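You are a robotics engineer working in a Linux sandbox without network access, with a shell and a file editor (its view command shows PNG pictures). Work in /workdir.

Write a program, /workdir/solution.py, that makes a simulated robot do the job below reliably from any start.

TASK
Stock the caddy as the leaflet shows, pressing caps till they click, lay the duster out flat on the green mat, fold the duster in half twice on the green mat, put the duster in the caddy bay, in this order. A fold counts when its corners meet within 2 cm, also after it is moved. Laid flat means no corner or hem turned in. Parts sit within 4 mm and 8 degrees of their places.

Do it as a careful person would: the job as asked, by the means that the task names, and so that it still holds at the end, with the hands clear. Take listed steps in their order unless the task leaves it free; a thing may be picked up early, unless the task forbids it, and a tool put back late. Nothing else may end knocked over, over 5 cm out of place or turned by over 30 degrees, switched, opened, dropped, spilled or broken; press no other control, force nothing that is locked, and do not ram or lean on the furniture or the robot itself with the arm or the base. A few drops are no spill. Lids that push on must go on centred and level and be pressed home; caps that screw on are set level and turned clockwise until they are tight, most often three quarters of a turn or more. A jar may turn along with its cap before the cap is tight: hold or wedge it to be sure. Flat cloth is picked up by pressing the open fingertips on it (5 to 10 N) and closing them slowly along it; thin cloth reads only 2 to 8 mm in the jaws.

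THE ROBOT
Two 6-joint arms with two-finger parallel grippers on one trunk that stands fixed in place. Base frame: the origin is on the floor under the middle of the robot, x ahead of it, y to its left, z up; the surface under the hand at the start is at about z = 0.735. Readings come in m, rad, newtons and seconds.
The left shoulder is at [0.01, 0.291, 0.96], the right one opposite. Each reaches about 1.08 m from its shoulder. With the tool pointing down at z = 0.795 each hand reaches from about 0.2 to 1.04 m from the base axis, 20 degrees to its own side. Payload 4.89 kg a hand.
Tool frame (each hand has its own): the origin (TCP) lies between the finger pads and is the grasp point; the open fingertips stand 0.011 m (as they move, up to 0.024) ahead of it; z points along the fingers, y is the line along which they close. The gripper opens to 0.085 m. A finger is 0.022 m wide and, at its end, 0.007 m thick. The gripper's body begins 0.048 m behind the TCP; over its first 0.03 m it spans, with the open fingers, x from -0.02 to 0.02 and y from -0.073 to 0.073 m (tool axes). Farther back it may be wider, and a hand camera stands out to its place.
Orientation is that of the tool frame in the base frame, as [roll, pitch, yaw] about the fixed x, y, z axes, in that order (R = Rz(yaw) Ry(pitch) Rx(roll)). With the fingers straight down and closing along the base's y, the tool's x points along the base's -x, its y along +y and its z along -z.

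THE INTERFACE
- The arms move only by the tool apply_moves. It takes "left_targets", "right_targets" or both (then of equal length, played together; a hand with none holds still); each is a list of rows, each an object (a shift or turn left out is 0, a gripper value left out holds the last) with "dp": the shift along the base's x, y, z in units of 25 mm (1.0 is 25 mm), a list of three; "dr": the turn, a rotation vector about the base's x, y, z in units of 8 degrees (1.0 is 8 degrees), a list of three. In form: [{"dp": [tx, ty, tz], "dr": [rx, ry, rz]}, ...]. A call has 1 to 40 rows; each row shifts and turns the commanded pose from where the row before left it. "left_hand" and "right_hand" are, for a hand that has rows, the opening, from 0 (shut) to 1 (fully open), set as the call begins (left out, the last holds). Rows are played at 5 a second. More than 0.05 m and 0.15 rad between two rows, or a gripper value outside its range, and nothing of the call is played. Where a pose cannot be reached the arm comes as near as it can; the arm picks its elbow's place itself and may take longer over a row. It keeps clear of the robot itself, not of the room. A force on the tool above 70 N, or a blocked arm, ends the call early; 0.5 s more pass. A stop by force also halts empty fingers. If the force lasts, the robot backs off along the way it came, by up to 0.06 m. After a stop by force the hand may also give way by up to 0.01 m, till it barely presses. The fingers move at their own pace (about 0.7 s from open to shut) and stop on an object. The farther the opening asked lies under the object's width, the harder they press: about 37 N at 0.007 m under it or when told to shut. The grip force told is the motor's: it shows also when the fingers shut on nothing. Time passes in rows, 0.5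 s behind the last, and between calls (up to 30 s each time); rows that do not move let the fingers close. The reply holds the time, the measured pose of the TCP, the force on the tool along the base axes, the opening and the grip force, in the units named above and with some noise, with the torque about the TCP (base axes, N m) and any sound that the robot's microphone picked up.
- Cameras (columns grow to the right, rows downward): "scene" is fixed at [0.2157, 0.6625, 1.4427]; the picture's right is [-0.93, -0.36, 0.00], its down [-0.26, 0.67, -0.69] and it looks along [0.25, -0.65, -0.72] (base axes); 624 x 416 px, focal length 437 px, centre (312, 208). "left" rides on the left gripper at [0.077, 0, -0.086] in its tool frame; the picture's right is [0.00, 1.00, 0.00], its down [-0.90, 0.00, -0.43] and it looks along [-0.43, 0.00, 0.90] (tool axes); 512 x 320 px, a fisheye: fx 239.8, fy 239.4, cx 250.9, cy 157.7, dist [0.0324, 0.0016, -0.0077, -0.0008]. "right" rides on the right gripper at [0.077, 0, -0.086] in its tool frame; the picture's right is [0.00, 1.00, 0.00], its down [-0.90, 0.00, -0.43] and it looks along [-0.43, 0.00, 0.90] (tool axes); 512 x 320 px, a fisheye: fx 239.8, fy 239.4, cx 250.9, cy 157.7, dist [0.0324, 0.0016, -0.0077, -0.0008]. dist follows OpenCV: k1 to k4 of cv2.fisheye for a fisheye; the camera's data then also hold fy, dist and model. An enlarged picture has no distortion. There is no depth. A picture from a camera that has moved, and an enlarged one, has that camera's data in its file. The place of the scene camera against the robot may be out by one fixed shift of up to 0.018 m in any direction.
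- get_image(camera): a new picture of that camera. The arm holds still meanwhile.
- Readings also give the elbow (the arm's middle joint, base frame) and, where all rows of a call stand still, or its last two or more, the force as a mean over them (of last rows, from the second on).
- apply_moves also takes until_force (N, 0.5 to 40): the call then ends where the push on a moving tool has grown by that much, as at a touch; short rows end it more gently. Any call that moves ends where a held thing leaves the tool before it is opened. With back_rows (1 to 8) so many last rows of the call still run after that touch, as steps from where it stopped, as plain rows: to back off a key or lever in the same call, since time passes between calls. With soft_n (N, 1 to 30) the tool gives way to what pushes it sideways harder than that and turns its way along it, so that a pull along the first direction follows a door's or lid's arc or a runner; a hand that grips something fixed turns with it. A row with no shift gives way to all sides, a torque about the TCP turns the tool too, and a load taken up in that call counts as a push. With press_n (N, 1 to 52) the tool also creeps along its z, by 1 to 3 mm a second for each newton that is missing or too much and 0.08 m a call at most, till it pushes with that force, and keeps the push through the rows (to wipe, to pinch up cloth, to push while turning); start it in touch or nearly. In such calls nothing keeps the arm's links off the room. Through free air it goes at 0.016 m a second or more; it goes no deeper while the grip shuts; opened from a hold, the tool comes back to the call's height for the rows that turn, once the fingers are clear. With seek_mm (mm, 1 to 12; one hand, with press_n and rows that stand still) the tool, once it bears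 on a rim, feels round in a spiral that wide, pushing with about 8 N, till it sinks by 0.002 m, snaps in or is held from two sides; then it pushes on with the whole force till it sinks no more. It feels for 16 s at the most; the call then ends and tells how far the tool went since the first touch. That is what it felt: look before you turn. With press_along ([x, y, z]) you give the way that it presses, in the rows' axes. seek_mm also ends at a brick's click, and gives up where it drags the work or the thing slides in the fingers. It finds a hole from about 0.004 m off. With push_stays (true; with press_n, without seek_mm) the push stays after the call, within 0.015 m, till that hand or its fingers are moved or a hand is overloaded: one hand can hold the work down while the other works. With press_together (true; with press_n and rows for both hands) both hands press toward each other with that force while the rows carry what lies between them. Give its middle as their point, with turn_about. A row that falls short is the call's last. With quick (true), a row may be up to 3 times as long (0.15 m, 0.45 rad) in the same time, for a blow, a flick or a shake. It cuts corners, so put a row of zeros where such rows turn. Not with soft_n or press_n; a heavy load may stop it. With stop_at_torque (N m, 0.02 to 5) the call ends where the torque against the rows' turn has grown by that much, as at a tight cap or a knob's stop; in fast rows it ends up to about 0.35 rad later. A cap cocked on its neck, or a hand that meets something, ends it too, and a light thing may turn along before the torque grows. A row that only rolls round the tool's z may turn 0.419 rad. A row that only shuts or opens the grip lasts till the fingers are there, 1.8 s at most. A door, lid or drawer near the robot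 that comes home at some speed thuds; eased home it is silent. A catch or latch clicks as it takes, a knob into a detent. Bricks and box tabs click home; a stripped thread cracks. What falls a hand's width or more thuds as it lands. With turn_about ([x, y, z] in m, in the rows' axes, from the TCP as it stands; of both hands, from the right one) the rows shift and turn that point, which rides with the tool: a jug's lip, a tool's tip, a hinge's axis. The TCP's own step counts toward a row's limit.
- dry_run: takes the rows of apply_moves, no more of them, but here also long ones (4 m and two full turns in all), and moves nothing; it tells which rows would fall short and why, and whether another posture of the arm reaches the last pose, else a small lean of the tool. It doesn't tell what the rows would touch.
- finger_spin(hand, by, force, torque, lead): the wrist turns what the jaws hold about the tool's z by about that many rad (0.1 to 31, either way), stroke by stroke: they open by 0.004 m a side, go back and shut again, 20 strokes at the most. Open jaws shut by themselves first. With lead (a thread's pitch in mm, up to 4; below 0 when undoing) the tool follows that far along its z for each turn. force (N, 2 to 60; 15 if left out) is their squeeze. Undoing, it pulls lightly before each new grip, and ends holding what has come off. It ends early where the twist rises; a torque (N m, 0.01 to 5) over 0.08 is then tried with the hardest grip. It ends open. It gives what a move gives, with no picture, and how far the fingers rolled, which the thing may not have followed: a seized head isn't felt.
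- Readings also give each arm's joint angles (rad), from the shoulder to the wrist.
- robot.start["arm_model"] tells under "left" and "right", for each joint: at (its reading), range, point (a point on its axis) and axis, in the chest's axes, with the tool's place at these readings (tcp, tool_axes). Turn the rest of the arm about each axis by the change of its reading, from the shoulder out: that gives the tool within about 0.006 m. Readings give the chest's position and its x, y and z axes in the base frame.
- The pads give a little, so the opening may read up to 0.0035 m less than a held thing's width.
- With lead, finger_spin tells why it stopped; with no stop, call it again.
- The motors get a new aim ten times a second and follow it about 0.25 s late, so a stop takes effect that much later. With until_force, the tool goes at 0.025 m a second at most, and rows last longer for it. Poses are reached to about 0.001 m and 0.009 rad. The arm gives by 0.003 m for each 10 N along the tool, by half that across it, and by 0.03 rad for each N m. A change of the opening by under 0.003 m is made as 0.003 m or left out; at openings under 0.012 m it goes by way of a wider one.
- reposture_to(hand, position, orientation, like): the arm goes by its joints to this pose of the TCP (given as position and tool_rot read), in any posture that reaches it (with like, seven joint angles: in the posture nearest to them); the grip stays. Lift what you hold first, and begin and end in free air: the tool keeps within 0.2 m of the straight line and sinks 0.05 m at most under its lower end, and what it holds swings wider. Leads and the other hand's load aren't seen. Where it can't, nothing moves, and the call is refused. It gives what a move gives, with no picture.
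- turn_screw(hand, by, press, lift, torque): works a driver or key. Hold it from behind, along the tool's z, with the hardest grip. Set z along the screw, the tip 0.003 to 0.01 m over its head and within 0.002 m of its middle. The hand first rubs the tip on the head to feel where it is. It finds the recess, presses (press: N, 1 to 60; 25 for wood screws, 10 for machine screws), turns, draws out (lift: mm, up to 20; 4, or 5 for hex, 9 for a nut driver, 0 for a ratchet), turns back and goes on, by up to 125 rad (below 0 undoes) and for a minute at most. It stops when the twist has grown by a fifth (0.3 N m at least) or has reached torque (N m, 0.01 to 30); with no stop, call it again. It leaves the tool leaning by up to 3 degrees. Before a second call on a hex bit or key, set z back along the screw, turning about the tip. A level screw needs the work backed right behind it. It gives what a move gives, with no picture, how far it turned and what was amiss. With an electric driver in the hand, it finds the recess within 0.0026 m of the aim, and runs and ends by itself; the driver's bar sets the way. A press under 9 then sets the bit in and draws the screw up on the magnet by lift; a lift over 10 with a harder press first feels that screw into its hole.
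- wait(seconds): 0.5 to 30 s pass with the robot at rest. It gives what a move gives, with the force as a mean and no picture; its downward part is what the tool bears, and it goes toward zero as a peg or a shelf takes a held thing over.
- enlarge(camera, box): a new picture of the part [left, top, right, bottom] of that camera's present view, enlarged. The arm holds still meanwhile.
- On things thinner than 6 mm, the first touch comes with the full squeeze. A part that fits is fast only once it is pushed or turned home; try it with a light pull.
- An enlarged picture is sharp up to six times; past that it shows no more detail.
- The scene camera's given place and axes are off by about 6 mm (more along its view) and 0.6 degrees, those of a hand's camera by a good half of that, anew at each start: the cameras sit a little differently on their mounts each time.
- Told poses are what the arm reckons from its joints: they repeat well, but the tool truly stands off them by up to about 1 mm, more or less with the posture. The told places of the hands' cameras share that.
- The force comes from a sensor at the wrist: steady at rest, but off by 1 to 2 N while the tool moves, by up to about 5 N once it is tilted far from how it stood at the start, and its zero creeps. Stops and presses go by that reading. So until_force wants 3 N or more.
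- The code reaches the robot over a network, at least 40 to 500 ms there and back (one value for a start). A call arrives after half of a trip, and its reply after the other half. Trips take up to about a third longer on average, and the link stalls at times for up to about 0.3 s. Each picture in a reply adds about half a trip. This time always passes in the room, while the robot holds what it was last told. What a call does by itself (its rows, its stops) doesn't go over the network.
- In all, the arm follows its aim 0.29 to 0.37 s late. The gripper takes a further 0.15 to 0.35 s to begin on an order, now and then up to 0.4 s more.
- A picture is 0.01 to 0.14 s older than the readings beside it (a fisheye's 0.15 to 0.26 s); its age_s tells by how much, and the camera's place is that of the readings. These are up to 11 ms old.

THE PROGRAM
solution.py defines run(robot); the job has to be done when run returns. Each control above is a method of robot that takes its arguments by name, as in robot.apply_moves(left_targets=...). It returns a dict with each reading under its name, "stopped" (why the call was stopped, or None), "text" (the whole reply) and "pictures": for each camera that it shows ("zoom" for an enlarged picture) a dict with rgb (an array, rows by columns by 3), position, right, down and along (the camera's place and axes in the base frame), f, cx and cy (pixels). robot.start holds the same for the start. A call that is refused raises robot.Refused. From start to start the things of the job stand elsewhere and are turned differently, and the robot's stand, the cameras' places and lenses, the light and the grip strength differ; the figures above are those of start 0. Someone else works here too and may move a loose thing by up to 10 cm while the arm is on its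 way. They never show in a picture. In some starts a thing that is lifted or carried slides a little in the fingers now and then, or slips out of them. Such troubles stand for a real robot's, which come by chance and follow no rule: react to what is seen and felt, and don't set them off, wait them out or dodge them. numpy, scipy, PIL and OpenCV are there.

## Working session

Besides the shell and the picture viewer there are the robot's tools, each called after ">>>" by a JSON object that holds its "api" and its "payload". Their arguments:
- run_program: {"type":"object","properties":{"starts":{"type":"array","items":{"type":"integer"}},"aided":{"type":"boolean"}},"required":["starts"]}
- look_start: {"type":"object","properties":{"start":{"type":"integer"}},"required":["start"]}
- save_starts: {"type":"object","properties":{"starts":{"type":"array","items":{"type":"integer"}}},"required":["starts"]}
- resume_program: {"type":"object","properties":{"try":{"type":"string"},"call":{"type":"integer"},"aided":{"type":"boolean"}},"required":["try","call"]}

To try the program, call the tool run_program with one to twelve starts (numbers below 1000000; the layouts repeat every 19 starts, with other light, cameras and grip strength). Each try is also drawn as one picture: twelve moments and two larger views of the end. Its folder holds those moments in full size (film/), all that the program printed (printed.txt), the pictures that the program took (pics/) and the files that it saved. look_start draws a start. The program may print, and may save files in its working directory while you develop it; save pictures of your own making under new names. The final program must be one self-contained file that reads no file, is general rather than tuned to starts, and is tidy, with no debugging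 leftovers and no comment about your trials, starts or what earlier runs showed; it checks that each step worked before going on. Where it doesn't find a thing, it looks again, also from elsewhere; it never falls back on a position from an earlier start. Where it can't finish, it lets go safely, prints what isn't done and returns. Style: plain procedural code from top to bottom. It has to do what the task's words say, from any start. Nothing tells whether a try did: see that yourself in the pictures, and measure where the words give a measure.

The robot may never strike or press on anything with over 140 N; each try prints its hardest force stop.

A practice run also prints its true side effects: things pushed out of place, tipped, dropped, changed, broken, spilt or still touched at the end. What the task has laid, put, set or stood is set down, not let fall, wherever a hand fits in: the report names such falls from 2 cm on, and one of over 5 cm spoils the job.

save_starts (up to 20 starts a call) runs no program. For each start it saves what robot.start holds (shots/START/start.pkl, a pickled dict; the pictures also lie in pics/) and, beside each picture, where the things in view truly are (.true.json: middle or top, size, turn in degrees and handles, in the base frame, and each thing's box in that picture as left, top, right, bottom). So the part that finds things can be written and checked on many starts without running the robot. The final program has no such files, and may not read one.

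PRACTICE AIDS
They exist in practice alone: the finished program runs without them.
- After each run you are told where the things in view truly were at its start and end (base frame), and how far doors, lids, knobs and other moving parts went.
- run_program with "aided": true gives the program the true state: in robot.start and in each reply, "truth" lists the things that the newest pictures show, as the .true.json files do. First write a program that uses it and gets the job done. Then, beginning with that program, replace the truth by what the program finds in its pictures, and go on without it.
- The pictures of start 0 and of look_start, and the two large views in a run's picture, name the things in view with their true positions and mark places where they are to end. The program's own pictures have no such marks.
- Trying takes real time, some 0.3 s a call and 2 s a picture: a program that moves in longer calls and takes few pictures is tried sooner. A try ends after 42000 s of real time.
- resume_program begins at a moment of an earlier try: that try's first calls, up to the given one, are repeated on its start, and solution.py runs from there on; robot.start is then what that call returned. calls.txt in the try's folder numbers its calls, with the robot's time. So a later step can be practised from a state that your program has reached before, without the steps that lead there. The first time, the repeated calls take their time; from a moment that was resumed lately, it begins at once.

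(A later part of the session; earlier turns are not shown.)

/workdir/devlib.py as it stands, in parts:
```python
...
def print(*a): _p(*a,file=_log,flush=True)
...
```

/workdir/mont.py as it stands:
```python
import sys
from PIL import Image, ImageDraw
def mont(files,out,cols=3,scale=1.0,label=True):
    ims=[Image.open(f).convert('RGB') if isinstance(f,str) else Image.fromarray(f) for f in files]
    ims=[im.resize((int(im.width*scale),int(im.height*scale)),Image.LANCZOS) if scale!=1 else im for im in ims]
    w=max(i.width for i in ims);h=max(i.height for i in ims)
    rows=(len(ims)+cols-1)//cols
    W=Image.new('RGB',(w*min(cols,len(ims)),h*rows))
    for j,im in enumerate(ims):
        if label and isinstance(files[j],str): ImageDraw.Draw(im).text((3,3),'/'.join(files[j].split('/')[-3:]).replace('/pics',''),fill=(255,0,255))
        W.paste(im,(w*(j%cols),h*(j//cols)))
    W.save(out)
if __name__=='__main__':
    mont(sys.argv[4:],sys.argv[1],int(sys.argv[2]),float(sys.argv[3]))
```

```bash
cd /workdir; for s in 213 224; do echo == $s; cat runs/102_start$s/printed.txt | tail -15; tail -25 runs/102_start$s/calls.txt | cut -c1-220; ls runs/102_start$s/pics | tail -12; done
```

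```text
== 213
not done: put the caddy back; check the caddy - the caddy can't be moved back
1248 2017.3 s apply_moves
1249 2017.4 s enlarge
1250 2017.6 s dry_run
1251 2017.7 s dry_run
1252 2017.8 s dry_run
1253 2020.0 s apply_moves
1254 2022.1 s apply_moves
1255 2023.6 s apply_moves
1256 2025.7 s apply_moves
1257 2032.3 s apply_moves
1258 2039.0 s apply_moves
1259 2042.2 s apply_moves
1260 2043.6 s apply_moves
1261 2044.9 s apply_moves
1262 2046.2 s apply_moves
1263 2046.2 s dry_run
1264 2050.3 s apply_moves
1265 2051.2 s apply_moves
1266 2051.3 s enlarge
1267 2051.5 s dry_run
1268 2058.0 s apply_moves
1269 2059.7 s apply_moves
1270 2061.5 s apply_moves
1271 2062.8 s apply_moves
1272 2066.7 s apply_moves
851_zoom.json
851_zoom.png
878_zoom.json
878_zoom.png
905_zoom.json
905_zoom.png
913_zoom.json
913_zoom.png
943_zoom.json
943_zoom.png
977_zoom.json
977_zoom.png
== 224
not done: put the caddy back; check the caddy - the caddy can't be moved back
1833 3551.8 s apply_moves
1834 3553.9 s apply_moves
1835 3554.1 s enlarge
1836 3554.7 s dry_run
1837 3554.9 s dry_run
1838 3555.2 s dry_run
1839 3557.8 s apply_moves
1840 3560.1 s apply_moves
1841 3561.8 s apply_moves
1842 3563.9 s apply_moves
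1843 3566.2 s apply_moves
1844 3569.1 s apply_moves
1845 3570.8 s apply_moves
1846 3572.3 s apply_moves
1847 3573.9 s apply_moves
1848 3574.2 s dry_run
1849 3576.1 s apply_moves
1850 3577.2 s apply_moves
1851 3577.5 s enlarge
1852 3578.1 s dry_run
1853 3586.6 s apply_moves
1854 3588.7 s apply_moves
1855 3590.8 s apply_moves
1856 3592.4 s apply_moves
1857 3596.7 s apply_moves
873_zoom.json
873_zoom.png
887_zoom.json
887_zoom.png
904_zoom.json
904_zoom.png
934_zoom.json
934_zoom.png
956_zoom.json
956_zoom.png
979_zoom.json
979_zoom.png
```

```bash
cd /workdir; cat src/p4_fold.py; cat src/p5_run.py
```

```text
# ---------------------------------------------------------------- folding and packing

INSET = 0.02
PATIENCE = 4500.0


def fold_once(rim):
    """Pinch the middles of the near and far hems, lift until the halves hang together, and draw them out to the right.

    The right hand keeps its hold on the near end of the fold."""
    ahead = heading(bot["mat"]["yaw"])
    near, far, along = midline(rim, ahead)
    if not pinch({"left": pose(far - INSET * along + 0.036 * UP, bearing(along)),
                  "right": pose(near + INSET * along + 0.036 * UP, bearing(along) + np.pi)}):
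        return False
    grips = {hand: here(hand) for hand in SIDE}
    middle = np.mean([crest(grip) for grip in grips.values()], axis=0)
    swing = wrap(bearing(ahead) - bearing(along))

    def held(across, height, tip):
        turn = Rotation.from_rotvec(tip * ahead) * Rotation.from_rotvec(swing * UP)
        return {hand: carried(grips[hand], middle, mat_point(0.0, across, MAT_TOP + height), turn.as_rotvec()) for hand in SIDE}

    if not carry({hand: shifted(grips[hand], 0.15 * UP) for hand in SIDE}, held(0.07, 0.175, 0.0), held(0.06, 0.15, 0.0),
                 held(0.0, 0.11, 0.15), held(-0.092, 0.035, 0.5), held(-0.10, 0.025, 0.5), step=0.012):
        return False
    slip_off({"left": 0.04 * np.cross(ahead, UP)})
    return holds_cloth("right")


def crest(where):
    """Where the top of a pinched-up fold lies between the pads."""
    return where[:3] + 0.006 * tool_axes(where)[:, 2]


def slip_off(runs):
    """Open the fingers and draw them off the cloth level, which tips what they held over flat."""
    set_jaws({hand: gap(hand) + 0.012 for hand in runs})
    away = {hand: shifted(here(hand), run + 0.004 * UP) for hand, run in runs.items()}
    play(route([away, {hand: shifted(away[hand], 0.06 * UP) for hand in runs}], step=0.012))
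    play(route([{hand: shifted(risen(hand, CLEAR), run) for hand, run in runs.items()}]))


def view_strip():
    """Look at the duster folded once: the middle of its fold, its axes and its loose corners; None if it lies badly."""
    spot = mat_point(0.0, -0.03, MAT_TOP + 0.002)
    set_jaws({"left": OPEN})
    rim = duster_outline(look_from("left", spot, 0.5, field=0.95), spot)
    log_truth("view", None)
    if rim is None or not folded(rim, 1, here("right")[:2]):
        return None
    axes = spin(bearing(midline(rim, heading(bot["mat"]["yaw"]))[2]))
    corners = sorted((at_height(corner, spot[2]) for corner in frame_of(rim)), key=lambda corner: corner @ axes[:, 1])
    pivot = np.mean(corners[:2], axis=0)
    near, far = sorted((corners[2:] - pivot) @ axes, key=lambda corner: corner[0])
    log("strip", (near * 1000).round(), (far * 1000).round(), ((crest(here("right")) - pivot) @ axes * 1000).round())
    return {"place": pivot, "axes": axes, "near": near, "far": far, "radius": (pivot - crest(here("right"))) @ axes[:, 0]}


def flap_turn(angle, roll):
    """A turn of the strip's near end, in the strip's axes, about a line at that angle to its fold."""
    return Rotation.from_rotvec(-roll * heading(-angle))


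def at_fold(strip, angle, roll, lift=0.0, place=None):
    """The right hand's goal as it goes with the near end: lifted by so much, or else at that place over the strip."""
    spoke, hemward, _ = flap_turn(angle, roll).apply(np.diag([-1.0, 1.0, 1.0]))
    liked = unit(np.array([0.0, 1.25 - angle / np.pi, -1.0]))
    fingers = unit(liked - 0.55 * (liked @ spoke) * spoke)
    tips = 0.02 * hemward + (place or strip["radius"] * spoke + lift * UP)
    return {"right": gripping(point_of(strip, tips), *[fingers, unit(np.cross(spoke, fingers))] @ strip["axes"].T, np.pi / 2)}


def at_hem(strip, angle, roll, lift=0.0, place=None):
    """The same for the left hand, which holds the two loose corners."""
    turn = flap_turn(angle, roll)
    tips = place or turn.apply(strip["near"] + [0.014, -0.038, 0.0]) + lift * UP
    return {"left": gripping(point_of(strip, tips), *turn.apply([heading(0.39), UP]) @ strip["axes"].T, -1.0)}


def take_loose_corners(strip):
    """The right hand stands the near end up as a taut triangle, and the left one takes both its layers by their faces."""
    if not carry(*(at_fold(strip, np.pi / 4, roll, 0.018 * np.sin(roll)) for roll in np.linspace(0.4, np.pi / 2, 4)), step=0.012):
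        return False
    log_truth("stood", "right")
    grip = shifted(at_hem(strip, np.pi / 4, np.pi / 2)["left"], strip["axes"] @ [-0.003, -0.003, 0.0])
    course = (-0.03, 0.1), (-0.03, 0.0), (0.005, -0.009), (0.001, -0.008), (0.0, -0.004), (0.0, 0.0)
    stops = within_reach(*({"left": shifted(grip, dip * tool_axes(grip)[:, 2] + rise * UP)} for dip, rise in course),
                         level_pads=True)
    if not stops:
        return False
    move(stops[0], jaws={"left": 0.06})
    move(*stops[1:3], step=0.015)
    log_peek("left")
    for stop, opening in zip(stops[3:], (0.036, 0.024, 0.013)):
        move(stop, jaws={"left": opening})
    set_jaws({"left": 0.0})
    log("straddled", gap("left"), gap("right"))
    log_truth("straddled", "left")
    return holds_cloth("left")


def fold_again():
    """Lay the strip's near end over onto the far one, hanging slack on the way so that the fold comes in the middle."""
    strip = view_strip()
    if not strip or not take_loose_corners(strip):
        return False
    stops = [at_fold(strip, angle, np.pi / 2, lift) | at_hem(strip, angle, np.pi / 2, 0.008)
             for angle, lift in ((0.95, 0.014), (1.25, 0.011))]
    for roll, run, height in ((1.67, 0.035, 0.139), (2.02, 0.375, 0.109), (2.4, 0.70, 0.064), (2.8, 0.93, 0.029),
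                              (3.0, 1.0, 0.0165)):
        fold = run * (strip["radius"] - 0.005), 0.0, height * strip["radius"] / 0.131
        hem = run * (strip["far"][0] - 0.0205), strip["far"][1] - 0.031, 1.03 * height
        stops.append(at_fold(strip, np.pi / 2, roll, place=fold) | at_hem(strip, np.pi / 2, min(roll, 2.2), place=hem))
    if not carry(*stops, step=0.012):
        return False
    log_truth("placed", "left")
    log_peek("left", 0.18)
    slip_off({"left": strip["axes"] @ [0.012, 0.02, 0.0], "right": strip["axes"] @ [0.0, -0.035, 0.0]})
    return True


def fold_twice(rim):
    iron(rim)
    rim = view_duster(mat_point(0.0, 0.0), 0.55)
    return folded(rim, 0) and fold_once(rim) and fold_again()


def loose_tips(rim):
    """Look aslant at the packet's loose corner: the tips in its outline, and that of the top layer by its hems' shadows."""
    middle = at_height(rim.mean(0), MAT_TOP + 0.008)
    out = bearing(max(frame_of(rim) - middle[:2], key=lambda spoke: spoke @ heading(bot["mat"]["yaw"] + 1.04)[:2]))
    park("right")
    colour, places = plan_view(look_from("left", middle, 0.33, -2.2, 0.62, field=0.7), middle, 0.135, middle[2], 0.0008)
    log_picture("diag", colour)
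    cloth = ndimage.binary_fill_holes(largest(ndimage.binary_opening(paint(colour, "yellow"))))
    if cloth.sum() < 20000:
        raise RuntimeError("the folded duster is not to be seen")
    light = cv2.GaussianBlur(colour[..., 1], (0, 0), 1.0)
    dark = ndimage.black_tophat(light, 9) / np.median(light[cloth])
    depth = ndimage.distance_transform_edt(cloth & ~ndimage.binary_propagation(dark > 0.12, mask=dark > 0.06))
    top = ndimage.binary_dilation(largest(depth > 11), iterations=22, mask=depth > 1.5)
    tips = [places[cloth][np.argmax(places[cloth] @ heading(out + turn))] for turn in (-0.4, 0.0, 0.4)]
    return np.array([*tips, places[top][np.argmax(places[top] @ heading(out))] + 0.002 * heading(out)])


def scoop(edge, inward, push):
    """Take all layers by their edge with the right hand: one pad pushes against it and lifts it, and the other closes on it."""
    wide, slant, floor = 0.07, 0.12, 0.0
    yaw = grip_across(edge, inward, 0.0)[3]

    def pad_at(reach, height, lean, opening=wide):
        where = pose([0.0, 0.0, 0.0], yaw, lean, bearing(inward))
        across = np.sin(lean) * UP + np.cos(lean) * inward
        ahead = (0.024 - 0.013 * (opening / OPEN) ** 2.7) * tool_axes(where)[:, 2]
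        middle = edge + reach * inward + (floor + height) * UP + opening / 2 * across
        return {"right": carried(where, ahead, middle, across * tilt * (lean - slant))}

    for tilt in (0.0, 0.25, 0.5, -0.25, 0.75):
        approach = pad_at(-0.015, 0.15, slant), pad_at(-0.015, 0.012, slant)
        if reachable(*approach, *(pad_at(push, 0.012, SCOOP_LEAN, opening) for opening in (wide, 0.0))):
            break
    else:
        return False
    move(*approach, jaws={"right": wide})
    for _ in range(3):
        feel(pad_at(-0.015, -0.006, slant), 3)
        if here("right")[2] < pad_at(0.0, 0.004, slant)["right"][2]:
            break
    else:
        return False
    floor = here("right")[2] - pad_at(0.0, 0.0, slant)["right"][2]
    play(route([pad_at(0.005, 0.0, slant)], step=0.004), press_n=3)
    play(route([pad_at((0.005 + push) / 2, 0.006, slant), pad_at(push - 0.001, 0.011, SCOOP_LEAN / 2),
                pad_at(push, 0.012, SCOOP_LEAN)], step=0.003, turn=0.09))
    for opening in np.linspace(wide, 0.0, 5)[1:]:
        play(route([pad_at(push, 0.012, SCOOP_LEAN, opening)]), {"right": opening})
    stay(["right"], 2)
    log("scooped", tilt, round(floor, 4), gap("right"))
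    return 0.0018 < gap("right") < 0.01


def drag_into_bay(rim, tries):
    """Take the packet by its closed corner and draw it over a corner of the bay, along the bay's diagonal."""
    park("left")
    clear_mat()
    frame = frame_of(rim)
    corner = frame[np.argmax(frame @ heading(bot["mat"]["yaw"] - 2.1)[:2])]
    inward = at_height(unit(frame.mean(0) - corner), 0.0)
    corner = at_height(corner, MAT_TOP) + inward * ((rim - corner) @ inward[:2]).min()
    if not scoop(corner, inward, (0.016, 0.011, 0.02)[tries % 3]):
        return
    log_offs("scooped")
    bay, sockets = at_height(bot["caddy"]["place"], MAT_TOP), bearing(bot["caddy"]["axes"][:, 0])
    way = max((heading(sockets + turn) for turn in (-np.pi / 4, np.pi / 4)), key=lambda way: way @ (bay - corner))
    grip = here("right")
    yaw = grip[3] + wrap(bearing(way) - bearing(-inward))
    course = ((-0.20, 0.025, -0.6 * way), (-0.165, 0.043, -0.6 * way), (-0.05, 0.043, -0.5 * way),
              (0.06, 0.04, 0.2 * heading(sockets)), (0.092, 0.034, 0.2 * heading(sockets)))
    if carry({"right": on_tips(corner - 0.01 * inward + 0.022 * UP, grip[3], grip[4:])},
             *({"right": on_tips(bay + run * way + height * UP, yaw, lean)} for run, height, lean in course), step=0.012):
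        log_peek("right")
        slip_off({"right": 0.015 * way})


def in_bay(rim):
    return np.abs(on_caddy(rim)).max() < 0.106


def pack_duster():
    """Look at the duster, do the step that its state calls for, and so on until it lies neatly folded in the bay.

    While there is time for another go, a packet needs a margin on the 2 cm, and a new go starts with the curls face down."""
    spot, packet, drags = mat_point(0.18, -0.33), False, 0
    while (packet or bot["now"]["t"] < PATIENCE) and in_a_row("missed") < 4:
        choosy = bot["now"]["t"] < PATIENCE - 900
        try:
            set_down()
            rim = view_duster(at_height(spot, MAT_TOP + 0.008 * packet), 0.42 if packet else 0.55)
            log_sides(rim, packet)
            packet = neat = packet and folded(rim, 2) and drags < 7
            if packet:
                tips = loose_tips(rim)
                log("TIPS", round(length(tips[:, None] - tips).max() * 1000, 1))
                neat = length(tips[:, None] - tips).max() < (0.0175 if choosy else 0.02)
            if neat and in_bay(rim):
                return
            log_stage(int(neat), drags)
            if neat and on_mat(rim):
                step, spot, drags = "dragged", bot["caddy"]["place"], drags + 1
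                drag_into_bay(rim, drags - 1)
            elif folded(rim, 0) and on_mat(rim) and not (choosy and "folded" in bot["lays"] and curls_end_face_up()):
                step, spot, drags = "folded", mat_point(0.04, -0.03), 0
                packet = fold_twice(rim)
            else:
                spot, packet = mat_point(0.0, 0.0), False
                step = spread(rim)
        except (RuntimeError, ValueError) as trouble:
            print("trying again:", trouble)
            log("TROUBLE", traceback.format_exc()[-400:])
            step = "missed"
        bot["lays"].append(step)
    raise RuntimeError("the duster won't come right")


# ---------------------------------------------------------------- moving the caddy

def see_caddy():
    go_and_face("right", bot["caddy"]["place"], 0.40, easy_yaw("right", bot["caddy"]["place"]))
    caddy = track_caddy()
    bot["caddy"] = caddy or bot["caddy"]
    return bool(caddy)


def carry_caddy(goal):
    """Take the caddy by a side wall, the leading one if in reach, lift it a little and set it down as the goal stands."""
    caddy, pivot = bot["caddy"], np.array([0.025, 0.0, 0.0])
    facing = bearing(caddy["axes"][:, 0])
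    turn = wrap(bearing(goal["axes"][:, 0]) - facing)
    start, end = point_of(caddy, pivot), at_height(point_of(goal, pivot), TABLE)
    easy = easy_yaw("right", (start + end) / 2) - turn / 2
    leading = np.copysign(1.0, heading(facing + turn / 2 + np.pi / 2) @ (end - start))
    for side, (along, about) in [(side, way) for way in ((0.04, 0.0), (-0.01, np.pi)) for side in (leading, -leading)]:
        grip = pose(point_of(caddy, np.array([along, side * 0.0985, 0.034])), easy + wrap(facing + about - easy))
        stops = [{"right": carried(grip, start, start + min(1.0, 1.5 * share) * (end - start) + 0.021 * UP, share * turn * UP)}
                 for share in np.linspace(0.0, 1.0, 7)]
        if reachable({"right": raised(grip, 0.90)}, *stops):
            break
    else:
        raise RuntimeError("the caddy is out of reach")
    move({"right": raised(grip, 0.90)}, {"right": shifted(grip, 0.03 * UP)}, jaws={"right": 0.016})
    feel({"right": grip}, 5)
    log("wall", side, along, round(turn, 2), (here("right") - grip)[:3].round(4), force("right"))
    if here("right")[2] < grip[2] + 0.008:
        set_jaws({"right": 0.0})
        log("wall gap", gap("right"), force("right"), bot["now"]["right_wrist_torque"])
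        if gap("right") > 0.002 and move(stops[0], step=0.004):
            log_caddy_state()
            play(route(stops[1:], step=0.005, turn=0.04), until_force=15)
            log_caddy_state()
            feel({"right": raised(here("right"), grip[2] - 0.002)}, 8, 0.002)
            swung = here("right")[3] - grip[3]
            place = here("right")[:3] + spin(swung) @ (caddy["place"] - grip[:3])
            bot["caddy"] = thing(CADDY, at_height(place, caddy["place"][2]), spin(facing + swung))
    set_jaws({"right": 0.016})
    move({"right": shifted(here("right"), 0.04 * UP)}, step=0.015)
    move({"right": raised(here("right"), CLEAR)})


def clear_mat():
    """Stand the caddy to the right of the mat, with a free corner of the bay toward it."""
    bot.setdefault("home", bot["caddy"])
    for _ in range(5):
        if not see_caddy():
            locate_caddy("right")
        facing = bearing(bot["caddy"]["axes"][:, 0])
        angle = min(bot["mat"]["yaw"] + np.radians([-60, -160]), key=lambda angle: abs(wrap(angle - facing)))
        place = bot["mat"]["middle"] + spin(bot["mat"]["yaw"]) @ [-0.075, -0.44, 0.0] - 0.025 * heading(angle)
        if length((place - bot["caddy"]["place"])[:2]) < 0.025 and abs(wrap(angle - facing)) < 0.2:
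            return
        carry_caddy(thing(CADDY, place, spin(angle)))
    raise RuntimeError("the caddy can't be moved off the mat")


def put_caddy_back():
    park("left")
    home = bot["home"]
    for _ in range(5):
        if not see_caddy():
            break
        turn = wrap(bearing(home["axes"][:, 0]) - bearing(bot["caddy"]["axes"][:, 0]))
        if length((home["place"] - bot["caddy"]["place"])[:2]) < 0.025 and abs(turn) < 0.25:
            return
        carry_caddy(home)
    raise RuntimeError("the caddy can't be moved back")
# ---------------------------------------------------------------- the job

def look_around():
    park("left", "right")
    calibrate("left")
    locate_mat()
    park("left")
    calibrate("right")


def check_caddy():
    """Look once more at what stands topmost in each socket, and at the duster."""
    capped = [part.get("onto") for part in PARTS.values()]
    for name in PARTS:
        if name not in capped and not in_place(name):
            print(f"not done: the {name} doesn't seem to be in its place")
    rim = view_duster(at_height(bot["caddy"]["place"], MAT_TOP + 0.008), 0.42)
    if not (folded(rim, 2) and in_bay(rim)):
        print("not done: the duster doesn't lie folded in the bay")


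def clear_hands():
    """Set down whatever the hands hold and take them away."""
    try:
        if len(bot["stocked"]) == len(PARTS):
            set_down()
        elif holds_part():
            over = pose(mat_point(-0.05, -0.02, CLEAR))
            move({"right": raised(here("right"), CLEAR)}, {"right": over})
            feel({"right": raised(over, TABLE + 0.02)}, 4)
            release(gap("right"))
        park("left", "right")
    except (RuntimeError, bot["robot"].Refused) as trouble:
        print("the hands are not clear:", trouble)


def run(robot):
    bot.clear()
    bot.update(robot=robot, now=robot.start, lens=robot.start["pictures"], survey=[], lays=[], strokes=[], stocked=[], clicks=0,
               mount={hand: np.zeros(6) for hand in SIDE}, balance={hand: np.ones(3, np.float32) for hand in SIDE})
    steps = {"find the mat and the caddy": look_around,
             "stock the caddy": stock_caddy,
             "make room on the mat": clear_mat,
             "lay the duster flat, fold it twice and put it in the bay": pack_duster,
             "put the caddy back": put_caddy_back,
             "check the caddy": check_caddy}
    for done, step in enumerate(steps.values()):
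        try:
            step()
            log("STEP", done)
        except (RuntimeError, ValueError, robot.Refused) as trouble:
            print("not done:", "; ".join(list(steps)[done:]), "-", trouble)
            log("FAILED", traceback.format_exc()[-600:])
            break
    clear_hands()
```

```bash
cd /workdir; cat t193.py; cat seq.py; ls runs/102_start224; for s in 213 224; do ls runs/102_start$s/pics | sort -n | tail -16; done; tail -70 runs/102_start224/calls.txt | tr '\n' ';'
```

```text
import json,numpy as np,cv2
from PIL import Image
G={}; exec(open('old/final_094.py').read(),G); globals().update({k:v for k,v in G.items() if not k.startswith('__')})
from mont import mont
def pic(run,n,size):
    d=json.load(open(f'runs/{run}/pics/{n:03d}_zoom.json')); rgb=np.array(Image.open(f'runs/{run}/pics/{n:03d}_zoom.png').convert('RGB'))
    d={k:np.array(v) if isinstance(v,list) else v for k,v in d.items()}
    return corrected(dict(d,rgb=rgb,colour=rgb.astype(np.float32),tool=np.eye(3),size=size),np.zeros(6))
if __name__=='__main__':
    ims=[]
    c=pic('094_start193',257,.35)
    blue=np.median(c['colour'][mask_of(c,'blue')],axis=0); bal=(np.array([0.737, 1.0, 1.328]) * blue[1] / blue).astype(np.float32); print(blue,bal)
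    for n in (258,270):
        v=pic('094_start193',n,.14); v['colour']*=bal
        m=np.zeros_like(v['rgb']); m[mask_of(v,'brown')]=(200,120,0); m[mask_of(v,'black')]=(255,255,255)
        ims+=[v['rgb'],m]
        print(np.percentile(tint(v['colour'])[2],[10,50,90,99]))
    mont(ims,'v/b.png',4)
# seq.py RUN [from] [to]: montage of the high views of a final-build run
import sys,glob,json,numpy as np,cv2
from PIL import Image
from mont import mont
run=sys.argv[1]; lo=int(sys.argv[2]) if len(sys.argv)>2 else 0; hi=int(sys.argv[3]) if len(sys.argv)>3 else 99999
ims=[]
for n in sorted(int(f.split('/')[-1].split('_')[0]) for f in glob.glob(f'runs/{run}/pics/*_zoom.png')):
    d=json.load(open(f'runs/{run}/pics/{n:03d}_zoom.json'))
    if lo<=n<=hi:
        im=cv2.resize(np.rot90(np.array(Image.open(f'runs/{run}/pics/{n:03d}_zoom.png').convert('RGB')),2),(140,140),interpolation=cv2.INTER_AREA)
        cv2.putText(im,str(n),(2,12),0,0.42,(255,0,255),1); ims.append(im)
print(len(ims)); mont(ims[:98],"v/b.png",14)
calls.txt
film
film.png
pics
printed.txt
solution.py
1247_zoom.json
1247_zoom.png
1273_zoom.json
1273_zoom.png
1278_zoom.json
1278_zoom.png
1283_zoom.json
1283_zoom.png
1309_zoom.json
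1309_zoom.png
1314_zoom.json
1314_zoom.png
1319_zoom.json
1319_zoom.png
1337_zoom.json
1337_zoom.png
1843_zoom.json
1843_zoom.png
1869_zoom.json
1869_zoom.png
1873_zoom.json
1873_zoom.png
1878_zoom.json
1878_zoom.png
1905_zoom.json
1905_zoom.png
1910_zoom.json
1910_zoom.png
1915_zoom.json
1915_zoom.png
1931_zoom.json
1931_zoom.png
1788 3453.8 s apply_moves;1789 3454.1 s enlarge;1790 3454.7 s dry_run;1791 3459.8 s apply_moves;1792 3461.1 s apply_moves;1793 3461.3 s enlarge;1794 3466.8 s apply_moves;1795 3467.1 s dry_run;1796 3470.4 s apply_moves;1797 3472.5 s apply_moves;1798 3472.7 s enlarge;1799 3473.2 s dry_run;1800 3476.7 s apply_moves;1801 3478.5 s apply_moves;1802 3480.6 s apply_moves;1803 3483.9 s apply_moves;1804 3485.6 s apply_moves;1805 3487.4 s apply_moves;1806 3489.2 s apply_moves;1807 3490.9 s apply_moves;1808 3492.2 s apply_moves;1809 3492.4 s dry_run;1810 3497.3 s apply_moves;1811 3502.5 s apply_moves;1812 3504.2 s apply_moves;1813 3506.5 s apply_moves;1814 3507.8 s apply_moves;1815 3508.1 s dry_run;1816 3513.3 s apply_moves;1817 3518.3 s apply_moves;1818 3520.2 s apply_moves;1819 3522.5 s apply_moves;1820 3524.5 s apply_moves;1821 3526.4 s apply_moves;1822 3526.7 s dry_run;1823 3530.7 s apply_moves;1824 3532.7 s apply_moves;1825 3533.0 s enlarge;1826 3535.7 s apply_moves;1827 3536.0 s dry_run;1828 3541.3 s apply_moves;1829 3542.4 s apply_moves;1830 3542.7 s enlarge;1831 3548.1 s apply_moves;1832 3548.4 s dry_run;1833 3551.8 s apply_moves;1834 3553.9 s apply_moves;1835 3554.1 s enlarge;1836 3554.7 s dry_run;1837 3554.9 s dry_run;1838 3555.2 s dry_run;1839 3557.8 s apply_moves;1840 3560.1 s apply_moves;1841 3561.8 s apply_moves;1842 3563.9 s apply_moves;1843 3566.2 s apply_moves;1844 3569.1 s apply_moves;1845 3570.8 s apply_moves;1846 3572.3 s apply_moves;1847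 3573.9 s apply_moves;1848 3574.2 s dry_run;1849 3576.1 s apply_moves;1850 3577.2 s apply_moves;1851 3577.5 s enlarge;1852 3578.1 s dry_run;1853 3586.6 s apply_moves;1854 3588.7 s apply_moves;1855 3590.8 s apply_moves;1856 3592.4 s apply_moves;1857 3596.7 s apply_moves;
```

```bash
cd /workdir; cat mont.py; python3 - <<'E'
from PIL import Image; import numpy as np, cv2
from mont import mont
ims=[]
for r,ns in (('213',(1309,1314,1319,1337)),('224',(1905,1910,1915,1931))):
    for n in ns:
        im=np.array(Image.open(f'runs/102_start{r}/pics/{n}_zoom.png').convert('RGB')); print(im.shape)
        im=cv2.resize(im,(400,400)); cv2.putText(im,f'{r} {n}',(4,18),0,0.6,(255,0,255),2); ims.append(im)
mont(ims,'v/b.png',4)
E
cat src/p1_base.py
```

```text
import sys
from PIL import Image, ImageDraw
def mont(files,out,cols=3,scale=1.0,label=True):
    ims=[Image.open(f).convert('RGB') if isinstance(f,str) else Image.fromarray(f) for f in files]
    ims=[im.resize((int(im.width*scale),int(im.height*scale)),Image.LANCZOS) if scale!=1 else im for im in ims]
    w=max(i.width for i in ims);h=max(i.height for i in ims)
    rows=(len(ims)+cols-1)//cols
    W=Image.new('RGB',(w*min(cols,len(ims)),h*rows))
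    for j,im in enumerate(ims):
        if label and isinstance(files[j],str): ImageDraw.Draw(im).text((3,3),'/'.join(files[j].split('/')[-3:]).replace('/pics',''),fill=(255,0,255))
        W.paste(im,(w*(j%cols),h*(j//cols)))
    W.save(out)
if __name__=='__main__':
    mont(sys.argv[4:],sys.argv[1],int(sys.argv[2]),float(sys.argv[3]))
(512, 512, 3)
(512, 512, 3)
(512, 512, 3)
(512, 512, 3)
(512, 512, 3)
(512, 512, 3)
(512, 512, 3)
(512, 512, 3)
"""Stock the cleaning caddy, spread the duster, fold it twice and put it in the caddy bay.

A hand's pose is six numbers: the TCP (x, y, z), the yaw of the tool, and its lean, a level
vector that points where the fingers point and is as long as their angle from straight down.
"""
import cv2
import numpy as np
from scipy import ndimage
from scipy.optimize import least_squares
from scipy.spatial import ConvexHull
from scipy.spatial.transform import Rotation

TABLE = 0.735
OPEN = 0.085
CLEAR = 0.93
UP = np.array([0.0, 0.0, 1.0])
SIDE = {"left": 1, "right": -1}
OTHER = {"left": "right", "right": "left"}
DOWN = np.diag([-1.0, 1.0, -1.0])
LENS = np.array([0.077, 0.0, -0.086])
LENS_AXES = np.array([[0.0, -0.903, -0.43], [1.0, 0.0, 0.0], [0.0, -0.43, 0.903]])

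# Hue from and to, in degrees, and the least and most saturation.
PAINTS = {"red": (345, 17, 0.45, 2), "orange": (17, 30, 0.62, 2), "brown": (25, 41, 0.42, 0.75),
          "yellow": (38, 64, 0.46, 2), "green": (78, 122, 0.40, 2), "mat": (112, 160, 0.17, 0.45),
          "teal": (160, 198, 0.25, 2), "blue": (198, 240, 0.20, 2)}

bot = {}


# ---------------------------------------------------------------- geometry

def heading(angle):
    return np.array([np.cos(angle), np.sin(angle), 0.0])


def bearing(vector):
    return np.arctan2(vector[1], vector[0])


def spin(angle):
    return Rotation.from_rotvec([0.0, 0.0, angle]).as_matrix()


def wrap(angle, period=2 * np.pi):
    return (angle + period / 2) % period - period / 2


def length(vector):
    return np.linalg.norm(vector, axis=-1)


def unit(vector):
    return vector / (length(vector)[..., None] + 1e-12)


def at_height(point, z):
    return np.array([point[0], point[1], z])


def pose(point, yaw=0.0, lean=0.0, toward=None):
    """The fingers lean toward the bearing given, or else away from the hand's camera."""
    way = heading(yaw if toward is None else toward)
    return np.array([*point, yaw, lean * way[0], lean * way[1]])


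def shifted(start, shift):
    return start + np.array([*shift, 0.0, 0.0, 0.0])


def raised(where, z):
    return np.array([where[0], where[1], z, *where[3:]])


def tool_axes(where):
    return Rotation.from_rotvec([where[5], -where[4], 0.0]).as_matrix() @ spin(where[3]) @ DOWN


def pose_from(point, axes, near):
    """The pose with these tool axes, its yaw counted so as to lie near the one given."""
    lean = unit(axes[:2, 2]) * np.arccos(np.clip(-axes[2, 2], -1, 1))
    twist = Rotation.from_rotvec([lean[1], -lean[0], 0.0]).as_matrix().T @ axes @ DOWN
    return np.array([*point, near + wrap(bearing(twist[:, 0]) - near), *lean])


def carried(where, point, goal, turn):
    """The pose at which a point that rides with the tool is at the goal, after a turn by that rotation vector."""
    turning = Rotation.from_rotvec(turn).as_matrix()
    return pose_from(goal + turning @ (where[:3] - point), turning @ tool_axes(where), where[3] + turn[2])


def fingertips(where):
    return where[:3] + 0.024 * tool_axes(where)[:, 2]


def gripping(point, fingers, closing, near):
    """The pose with the shut fingertips at the point, the fingers pointing and closing those ways, near that yaw."""
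    return pose_from(point - 0.024 * fingers, np.array([np.cross(closing, fingers), closing, fingers]).T, near)


def on_tips(point, yaw, lean):
    """The pose at which the shut fingertips are at the point."""
    where = np.array([0.0, 0.0, 0.0, yaw, lean[0], lean[1]])
    return shifted(where, point - fingertips(where))


# ---------------------------------------------------------------- readings and moves

def here(hand):
    now = bot["now"]
    axes = Rotation.from_euler("xyz", now[hand + "_tool_rot"]).as_matrix()
    joints = now[hand + "_joint angles"]
    return pose_from(now[hand + "_position"], axes, SIDE[hand] * (joints[6] - joints[0]))


def gap(hand):
    return bot["now"][hand + "_gripper_width"]


def easy_yaw(hand, point):
    """The yaw at which the wrist stands in the middle of its range."""
    reach = point[:2] - shoulder(hand)[:2]
    return bearing(reach) + SIDE[hand] * np.arcsin(min(1.0, 0.13 / length(reach)))


def wrist_spared(hand, where, turn):
    """The grip, or the same one with the hand half a turn round if its wrist would come to its end during the turn."""
    off = where[3] + turn / 2 - easy_yaw(hand, where)
    if abs(off) + abs(turn) / 2 < 2.5 or abs(off) < np.pi / 2:
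        return where
    return np.array([*where[:3], where[3] - np.pi * np.sign(off), *where[4:]])


def rows_through(start, path):
    rows = []
    for before, after in zip([start, *path], path):
        turn = Rotation.from_matrix(tool_axes(after) @ tool_axes(before).T).as_rotvec()
        rows.append({"dp": ((after[:3] - before[:3]) / 0.025).tolist(),
                     "dr": (turn / np.radians(8)).tolist()})
    return rows


def play(paths, jaws=None, **options):
    """Run the hands through lists of poses; returns why they were stopped, or None."""
    rows = {hand: rows_through(here(hand), path) for hand, path in paths.items()}
    for hand, opening in (jaws or {}).items():
        options[hand + "_hand"] = float(np.clip(opening / OPEN, 0, 1))
    count = len(next(iter(rows.values())))
    calls = -(-count // 40)
    for k in range(calls):
        part = slice(k * count // calls, (k + 1) * count // calls)
        targets = {hand + "_targets": rows[hand][part] for hand in rows}
        bot["now"] = bot["robot"].apply_moves(**targets, **options)
        bot["clicks"] += sum(line.startswith("heard") and ("snap" in line or "click" in line)
                             for line in bot["now"]["text"].splitlines())
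        stopped = bot["now"]["stopped"]
        if stopped and ("passed its limit" in stopped or "blocked" in stopped):
            bot["now"] = bot["robot"].apply_moves(**{hand + "_targets": [{"dp": [0.0, 0.0, 0.3]}] for hand in rows})
            raise RuntimeError("an arm ran into something")
        if stopped:
            return stopped
    return None


def line(starts, goals, step=0.045, turn=0.13, ease=0.0):
    """Straight paths of equal length; ease, up to 1, softens their start and end."""
    need = max(max(length(goals[h][:3] - starts[h][:3]) / step,
                   (abs(goals[h][3] - starts[h][3]) + length(goals[h][4:] - starts[h][4:])) / turn)
               for h in goals)
    count = max(1, int(np.ceil(need * (1 + ease))))
    share = np.arange(1, count + 1) / count
    share = share - ease * np.sin(2 * np.pi * share) / (2 * np.pi)
    return {h: [starts[h] + s * (goals[h] - starts[h]) for s in share] for h in goals}


def route(stops, **pace):
    """One path through several sets of goals."""
    starts = {hand: here(hand) for hand in stops[0]}
    paths = {hand: [] for hand in starts}
    for goals in stops:
        for hand, part in line(starts, goals, **pace).items():
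            paths[hand] += part
        starts = goals
    return paths


def move(*stops, jaws=None, **pace):
    """Go through the goals; False if something left the fingers on the way."""
    if play(route(stops, **pace), jaws):
        return False
    for _ in range(2):
        if max(length(here(hand)[:3] - goal[:3]) for hand, goal in stops[-1].items()) < 0.015:
            return True
        play(route(stops[-1:], step=0.02))
    raise RuntimeError("a hand can't get to where it is needed")


def short_hands(*stops):
    paths = route(stops, step=0.25, turn=0.6)
    targets = {hand + "_targets": rows_through(here(hand), paths[hand]) for hand in paths}
    text = bot["robot"].dry_run(**targets)["text"]
    if "every row is in reach" in text:
        return []
    return [hand for hand in paths if hand + " hand would" in text] or list(paths)


def reachable(*stops):
    return not short_hands(*stops)


def shoulder(hand):
    return np.array([0.06, 0.42 * SIDE[hand], 0.96])


def eased(hand, where, level_pads):
    """The pose leaning a little more, so that a far wrist comes nearer and one at the body moves off."""
    wrist = where[:3] - 0.26 * tool_axes(where)[:, 2]
    change = np.zeros(3)
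    if length(wrist - shoulder(hand)) > 0.80:
        change = unit(at_height(wrist - shoulder(hand), 0.0))
    elif wrist[0] < 0.36:
        change = heading(np.pi)
    if level_pads:
        change = heading(where[3]) * np.sign(change @ heading(where[3]))
    return on_tips(fingertips(where), where[3], where[4:] + 0.1 * change[:2])


def within_reach(*stops, level_pads=False):
    """The goals, with the hands leaning as they must to get there; None if no lean will do."""
    for _ in range(5 if level_pads else 9):
        short = short_hands(*stops)
        if not short:
            return stops
        stops = [{hand: eased(hand, where, level_pads) if hand in short else where for hand, where in goals.items()}
                 for goals in stops]
    return None


def stay(hands, rows=2, jaws=None, **options):
    return play({hand: [here(hand)] * rows for hand in hands}, jaws, **options)


def set_jaws(jaws):
    stay(list(jaws), 2, jaws)


def feel(goals, newtons, step=0.005):
    """Creep toward the goals; True if something was met on the way."""
    return play(route([goals], step=step), until_force=newtons) is not None


def parked(hand):
    return pose([0.46, 0.50 * SIDE[hand] + 0.08, 1.10])


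def risen(hand, z):
    """The hand's pose at least that high, and drawn in as far as the arm's length calls for."""
    where = raised(here(hand), max(z, here(hand)[2]))
    reach = where[:3] - 0.242 * tool_axes(where)[:, 2] - shoulder(hand)
    return shifted(where, -max(0.0, length(reach) - 0.87) * unit(at_height(reach, 0.0)))


def park(*hands):
    """Rise clear of everything on the table, then go aside."""
    hands = [hand for hand in hands if length(here(hand) - parked(hand)) > 0.03]
    if hands:
        move({hand: risen(hand, 0.95) for hand in hands}, {hand: parked(hand) for hand in hands})


# ---------------------------------------------------------------- cameras

def corrected(view, mount):
    """The view with its camera shifted and turned by mount, in the tool's axes."""
    told = np.array([view["right"], view["down"], view["along"]]).T
    return dict(view, origin=view["position"] + view["tool"] @ mount[:3],
                axes=Rotation.from_rotvec(view["tool"] @ mount[3:]).as_matrix() @ told)


def project(view, points):
    x, y, z = np.moveaxis((points - view["origin"]) @ view["axes"], -1, 0)
    if view.get("model") != "fisheye":
        z = np.maximum(z, 1e-4)
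        return np.stack([view["cx"] + view["f"] * x / z, view["cy"] + view["f"] * y / z], -1)
    off = np.hypot(x, y) + 1e-12
    angle = np.arctan2(off, z)
    scale = angle * np.polyval([*view["dist"][::-1], 1.0], angle ** 2) / off
    return np.stack([view["cx"] + view["f"] * x * scale, view["cy"] + view["fy"] * y * scale], -1)


def look(hand, point, size):
    """An enlarged picture of a field of that size round the point."""
    where = here(hand)
    axes = tool_axes(where)
    lens = dict(bot["lens"][hand], origin=where[:3] + axes @ LENS, axes=axes @ LENS_AXES)
    half = min(158.0, lens["f"] * np.arctan(size / 2 / length(point - lens["origin"])))
    u, v = np.clip(project(lens, point), half, np.array([512, 320]) - half)
    box = [float(edge) for edge in (u - half, v - half, u + half, v + half)]
    picture = bot["robot"].enlarge(camera=hand, box=box)["pictures"]["zoom"]
    view = dict(picture, tool=axes, size=size, colour=picture["rgb"].astype(np.float32) * bot["balance"][hand])
    log_view(view)
    return corrected(view, bot["mount"][hand])


def viewpoint(point, distance, yaw=0.0, slant=0.0, toward=None):
    """The pose from which the camera sees the point clear of the fingers, at that slant from above."""
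    where = pose([0.0, 0.0, 0.0], yaw, slant, toward)
    where[4:] -= 0.15 * heading(yaw)[:2]
    where[:3] = point - tool_axes(where) @ (LENS + distance * np.array([-np.sin(0.15), 0.0, np.cos(0.15)]))
    return where


def go_and_face(hand, point, distance, yaw=0.0, slant=0.0, toward=None):
    """Rise, and go to that viewpoint or one like it that is in reach."""
    above = {hand: risen(hand, CLEAR)}
    goals = [viewpoint(point, distance, yaw + turn, slant * share, toward)
             for share in (1.0, 0.6) for turn in (0.0, 0.7, -0.7, 1.4, -1.4)]
    goals += [viewpoint(point, distance, yaw, slant + more) for more in (0.15, 0.3, 0.6)]
    goal = next((goal for goal in goals if reachable(above, {hand: goal})), None)
    if goal is not None:
        move(above, {hand: goal})
        stay([hand], 1)


def look_from(hand, point, distance, yaw=0.0, slant=0.0, toward=None, field=0.74):
    """A picture from that viewpoint; field is its size as a share of the distance."""
    go_and_face(hand, point, distance, yaw, slant, toward)
    return look(hand, point, field * distance)


def sample(image, pixels):
    pixels = pixels.astype(np.float32)
    return cv2.remap(image, pixels[..., 0], pixels[..., 1], cv2.INTER_LINEAR)


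def plan_view(view, centre, half, z, cell=0.001):
    """The picture laid out on a level plane: its colours, and the place of each cell."""
    steps = np.arange(half, -half, -cell)
    x, y = np.meshgrid(centre[0] + steps, centre[1] + steps, indexing="ij")
    places = np.stack([x, y, np.full_like(x, z)], -1)
    return sample(view["colour"], project(view, places)), places


def tint(colour):
    """Hue in degrees, saturation from 0 to 1, and brightness."""
    soft = cv2.GaussianBlur(colour, (3, 3), 0)
    return np.moveaxis(cv2.cvtColor(soft, cv2.COLOR_RGB2HSV), -1, 0)


def paint(colour, name):
    hue, saturation, brightness = tint(colour)
    if name == "black":
        return (brightness < 0.3 * np.percentile(brightness, 90)) & ~(paint(colour, "blue") & (saturation > 0.45))
    hue_from, hue_to, least, most = PAINTS[name]
    return ((hue - hue_from) % 360 < (hue_to - hue_from) % 360) & (least < saturation) & (saturation < most) & (brightness > 20)


def largest(mask):
    labels, count = ndimage.label(mask)
    if count == 0:
        return mask
    return labels == 1 + np.argmax(np.bincount(labels.ravel())[1:])


def on_level(view, pixel, z):
    """Where the line of sight through a pixel meets that height."""
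    ray = view["axes"] @ [pixel[0] - view["cx"], pixel[1] - view["cy"], view["f"]]
    return view["origin"] + ray * (z - view["origin"][2]) / min(ray[2], -1e-6)
```

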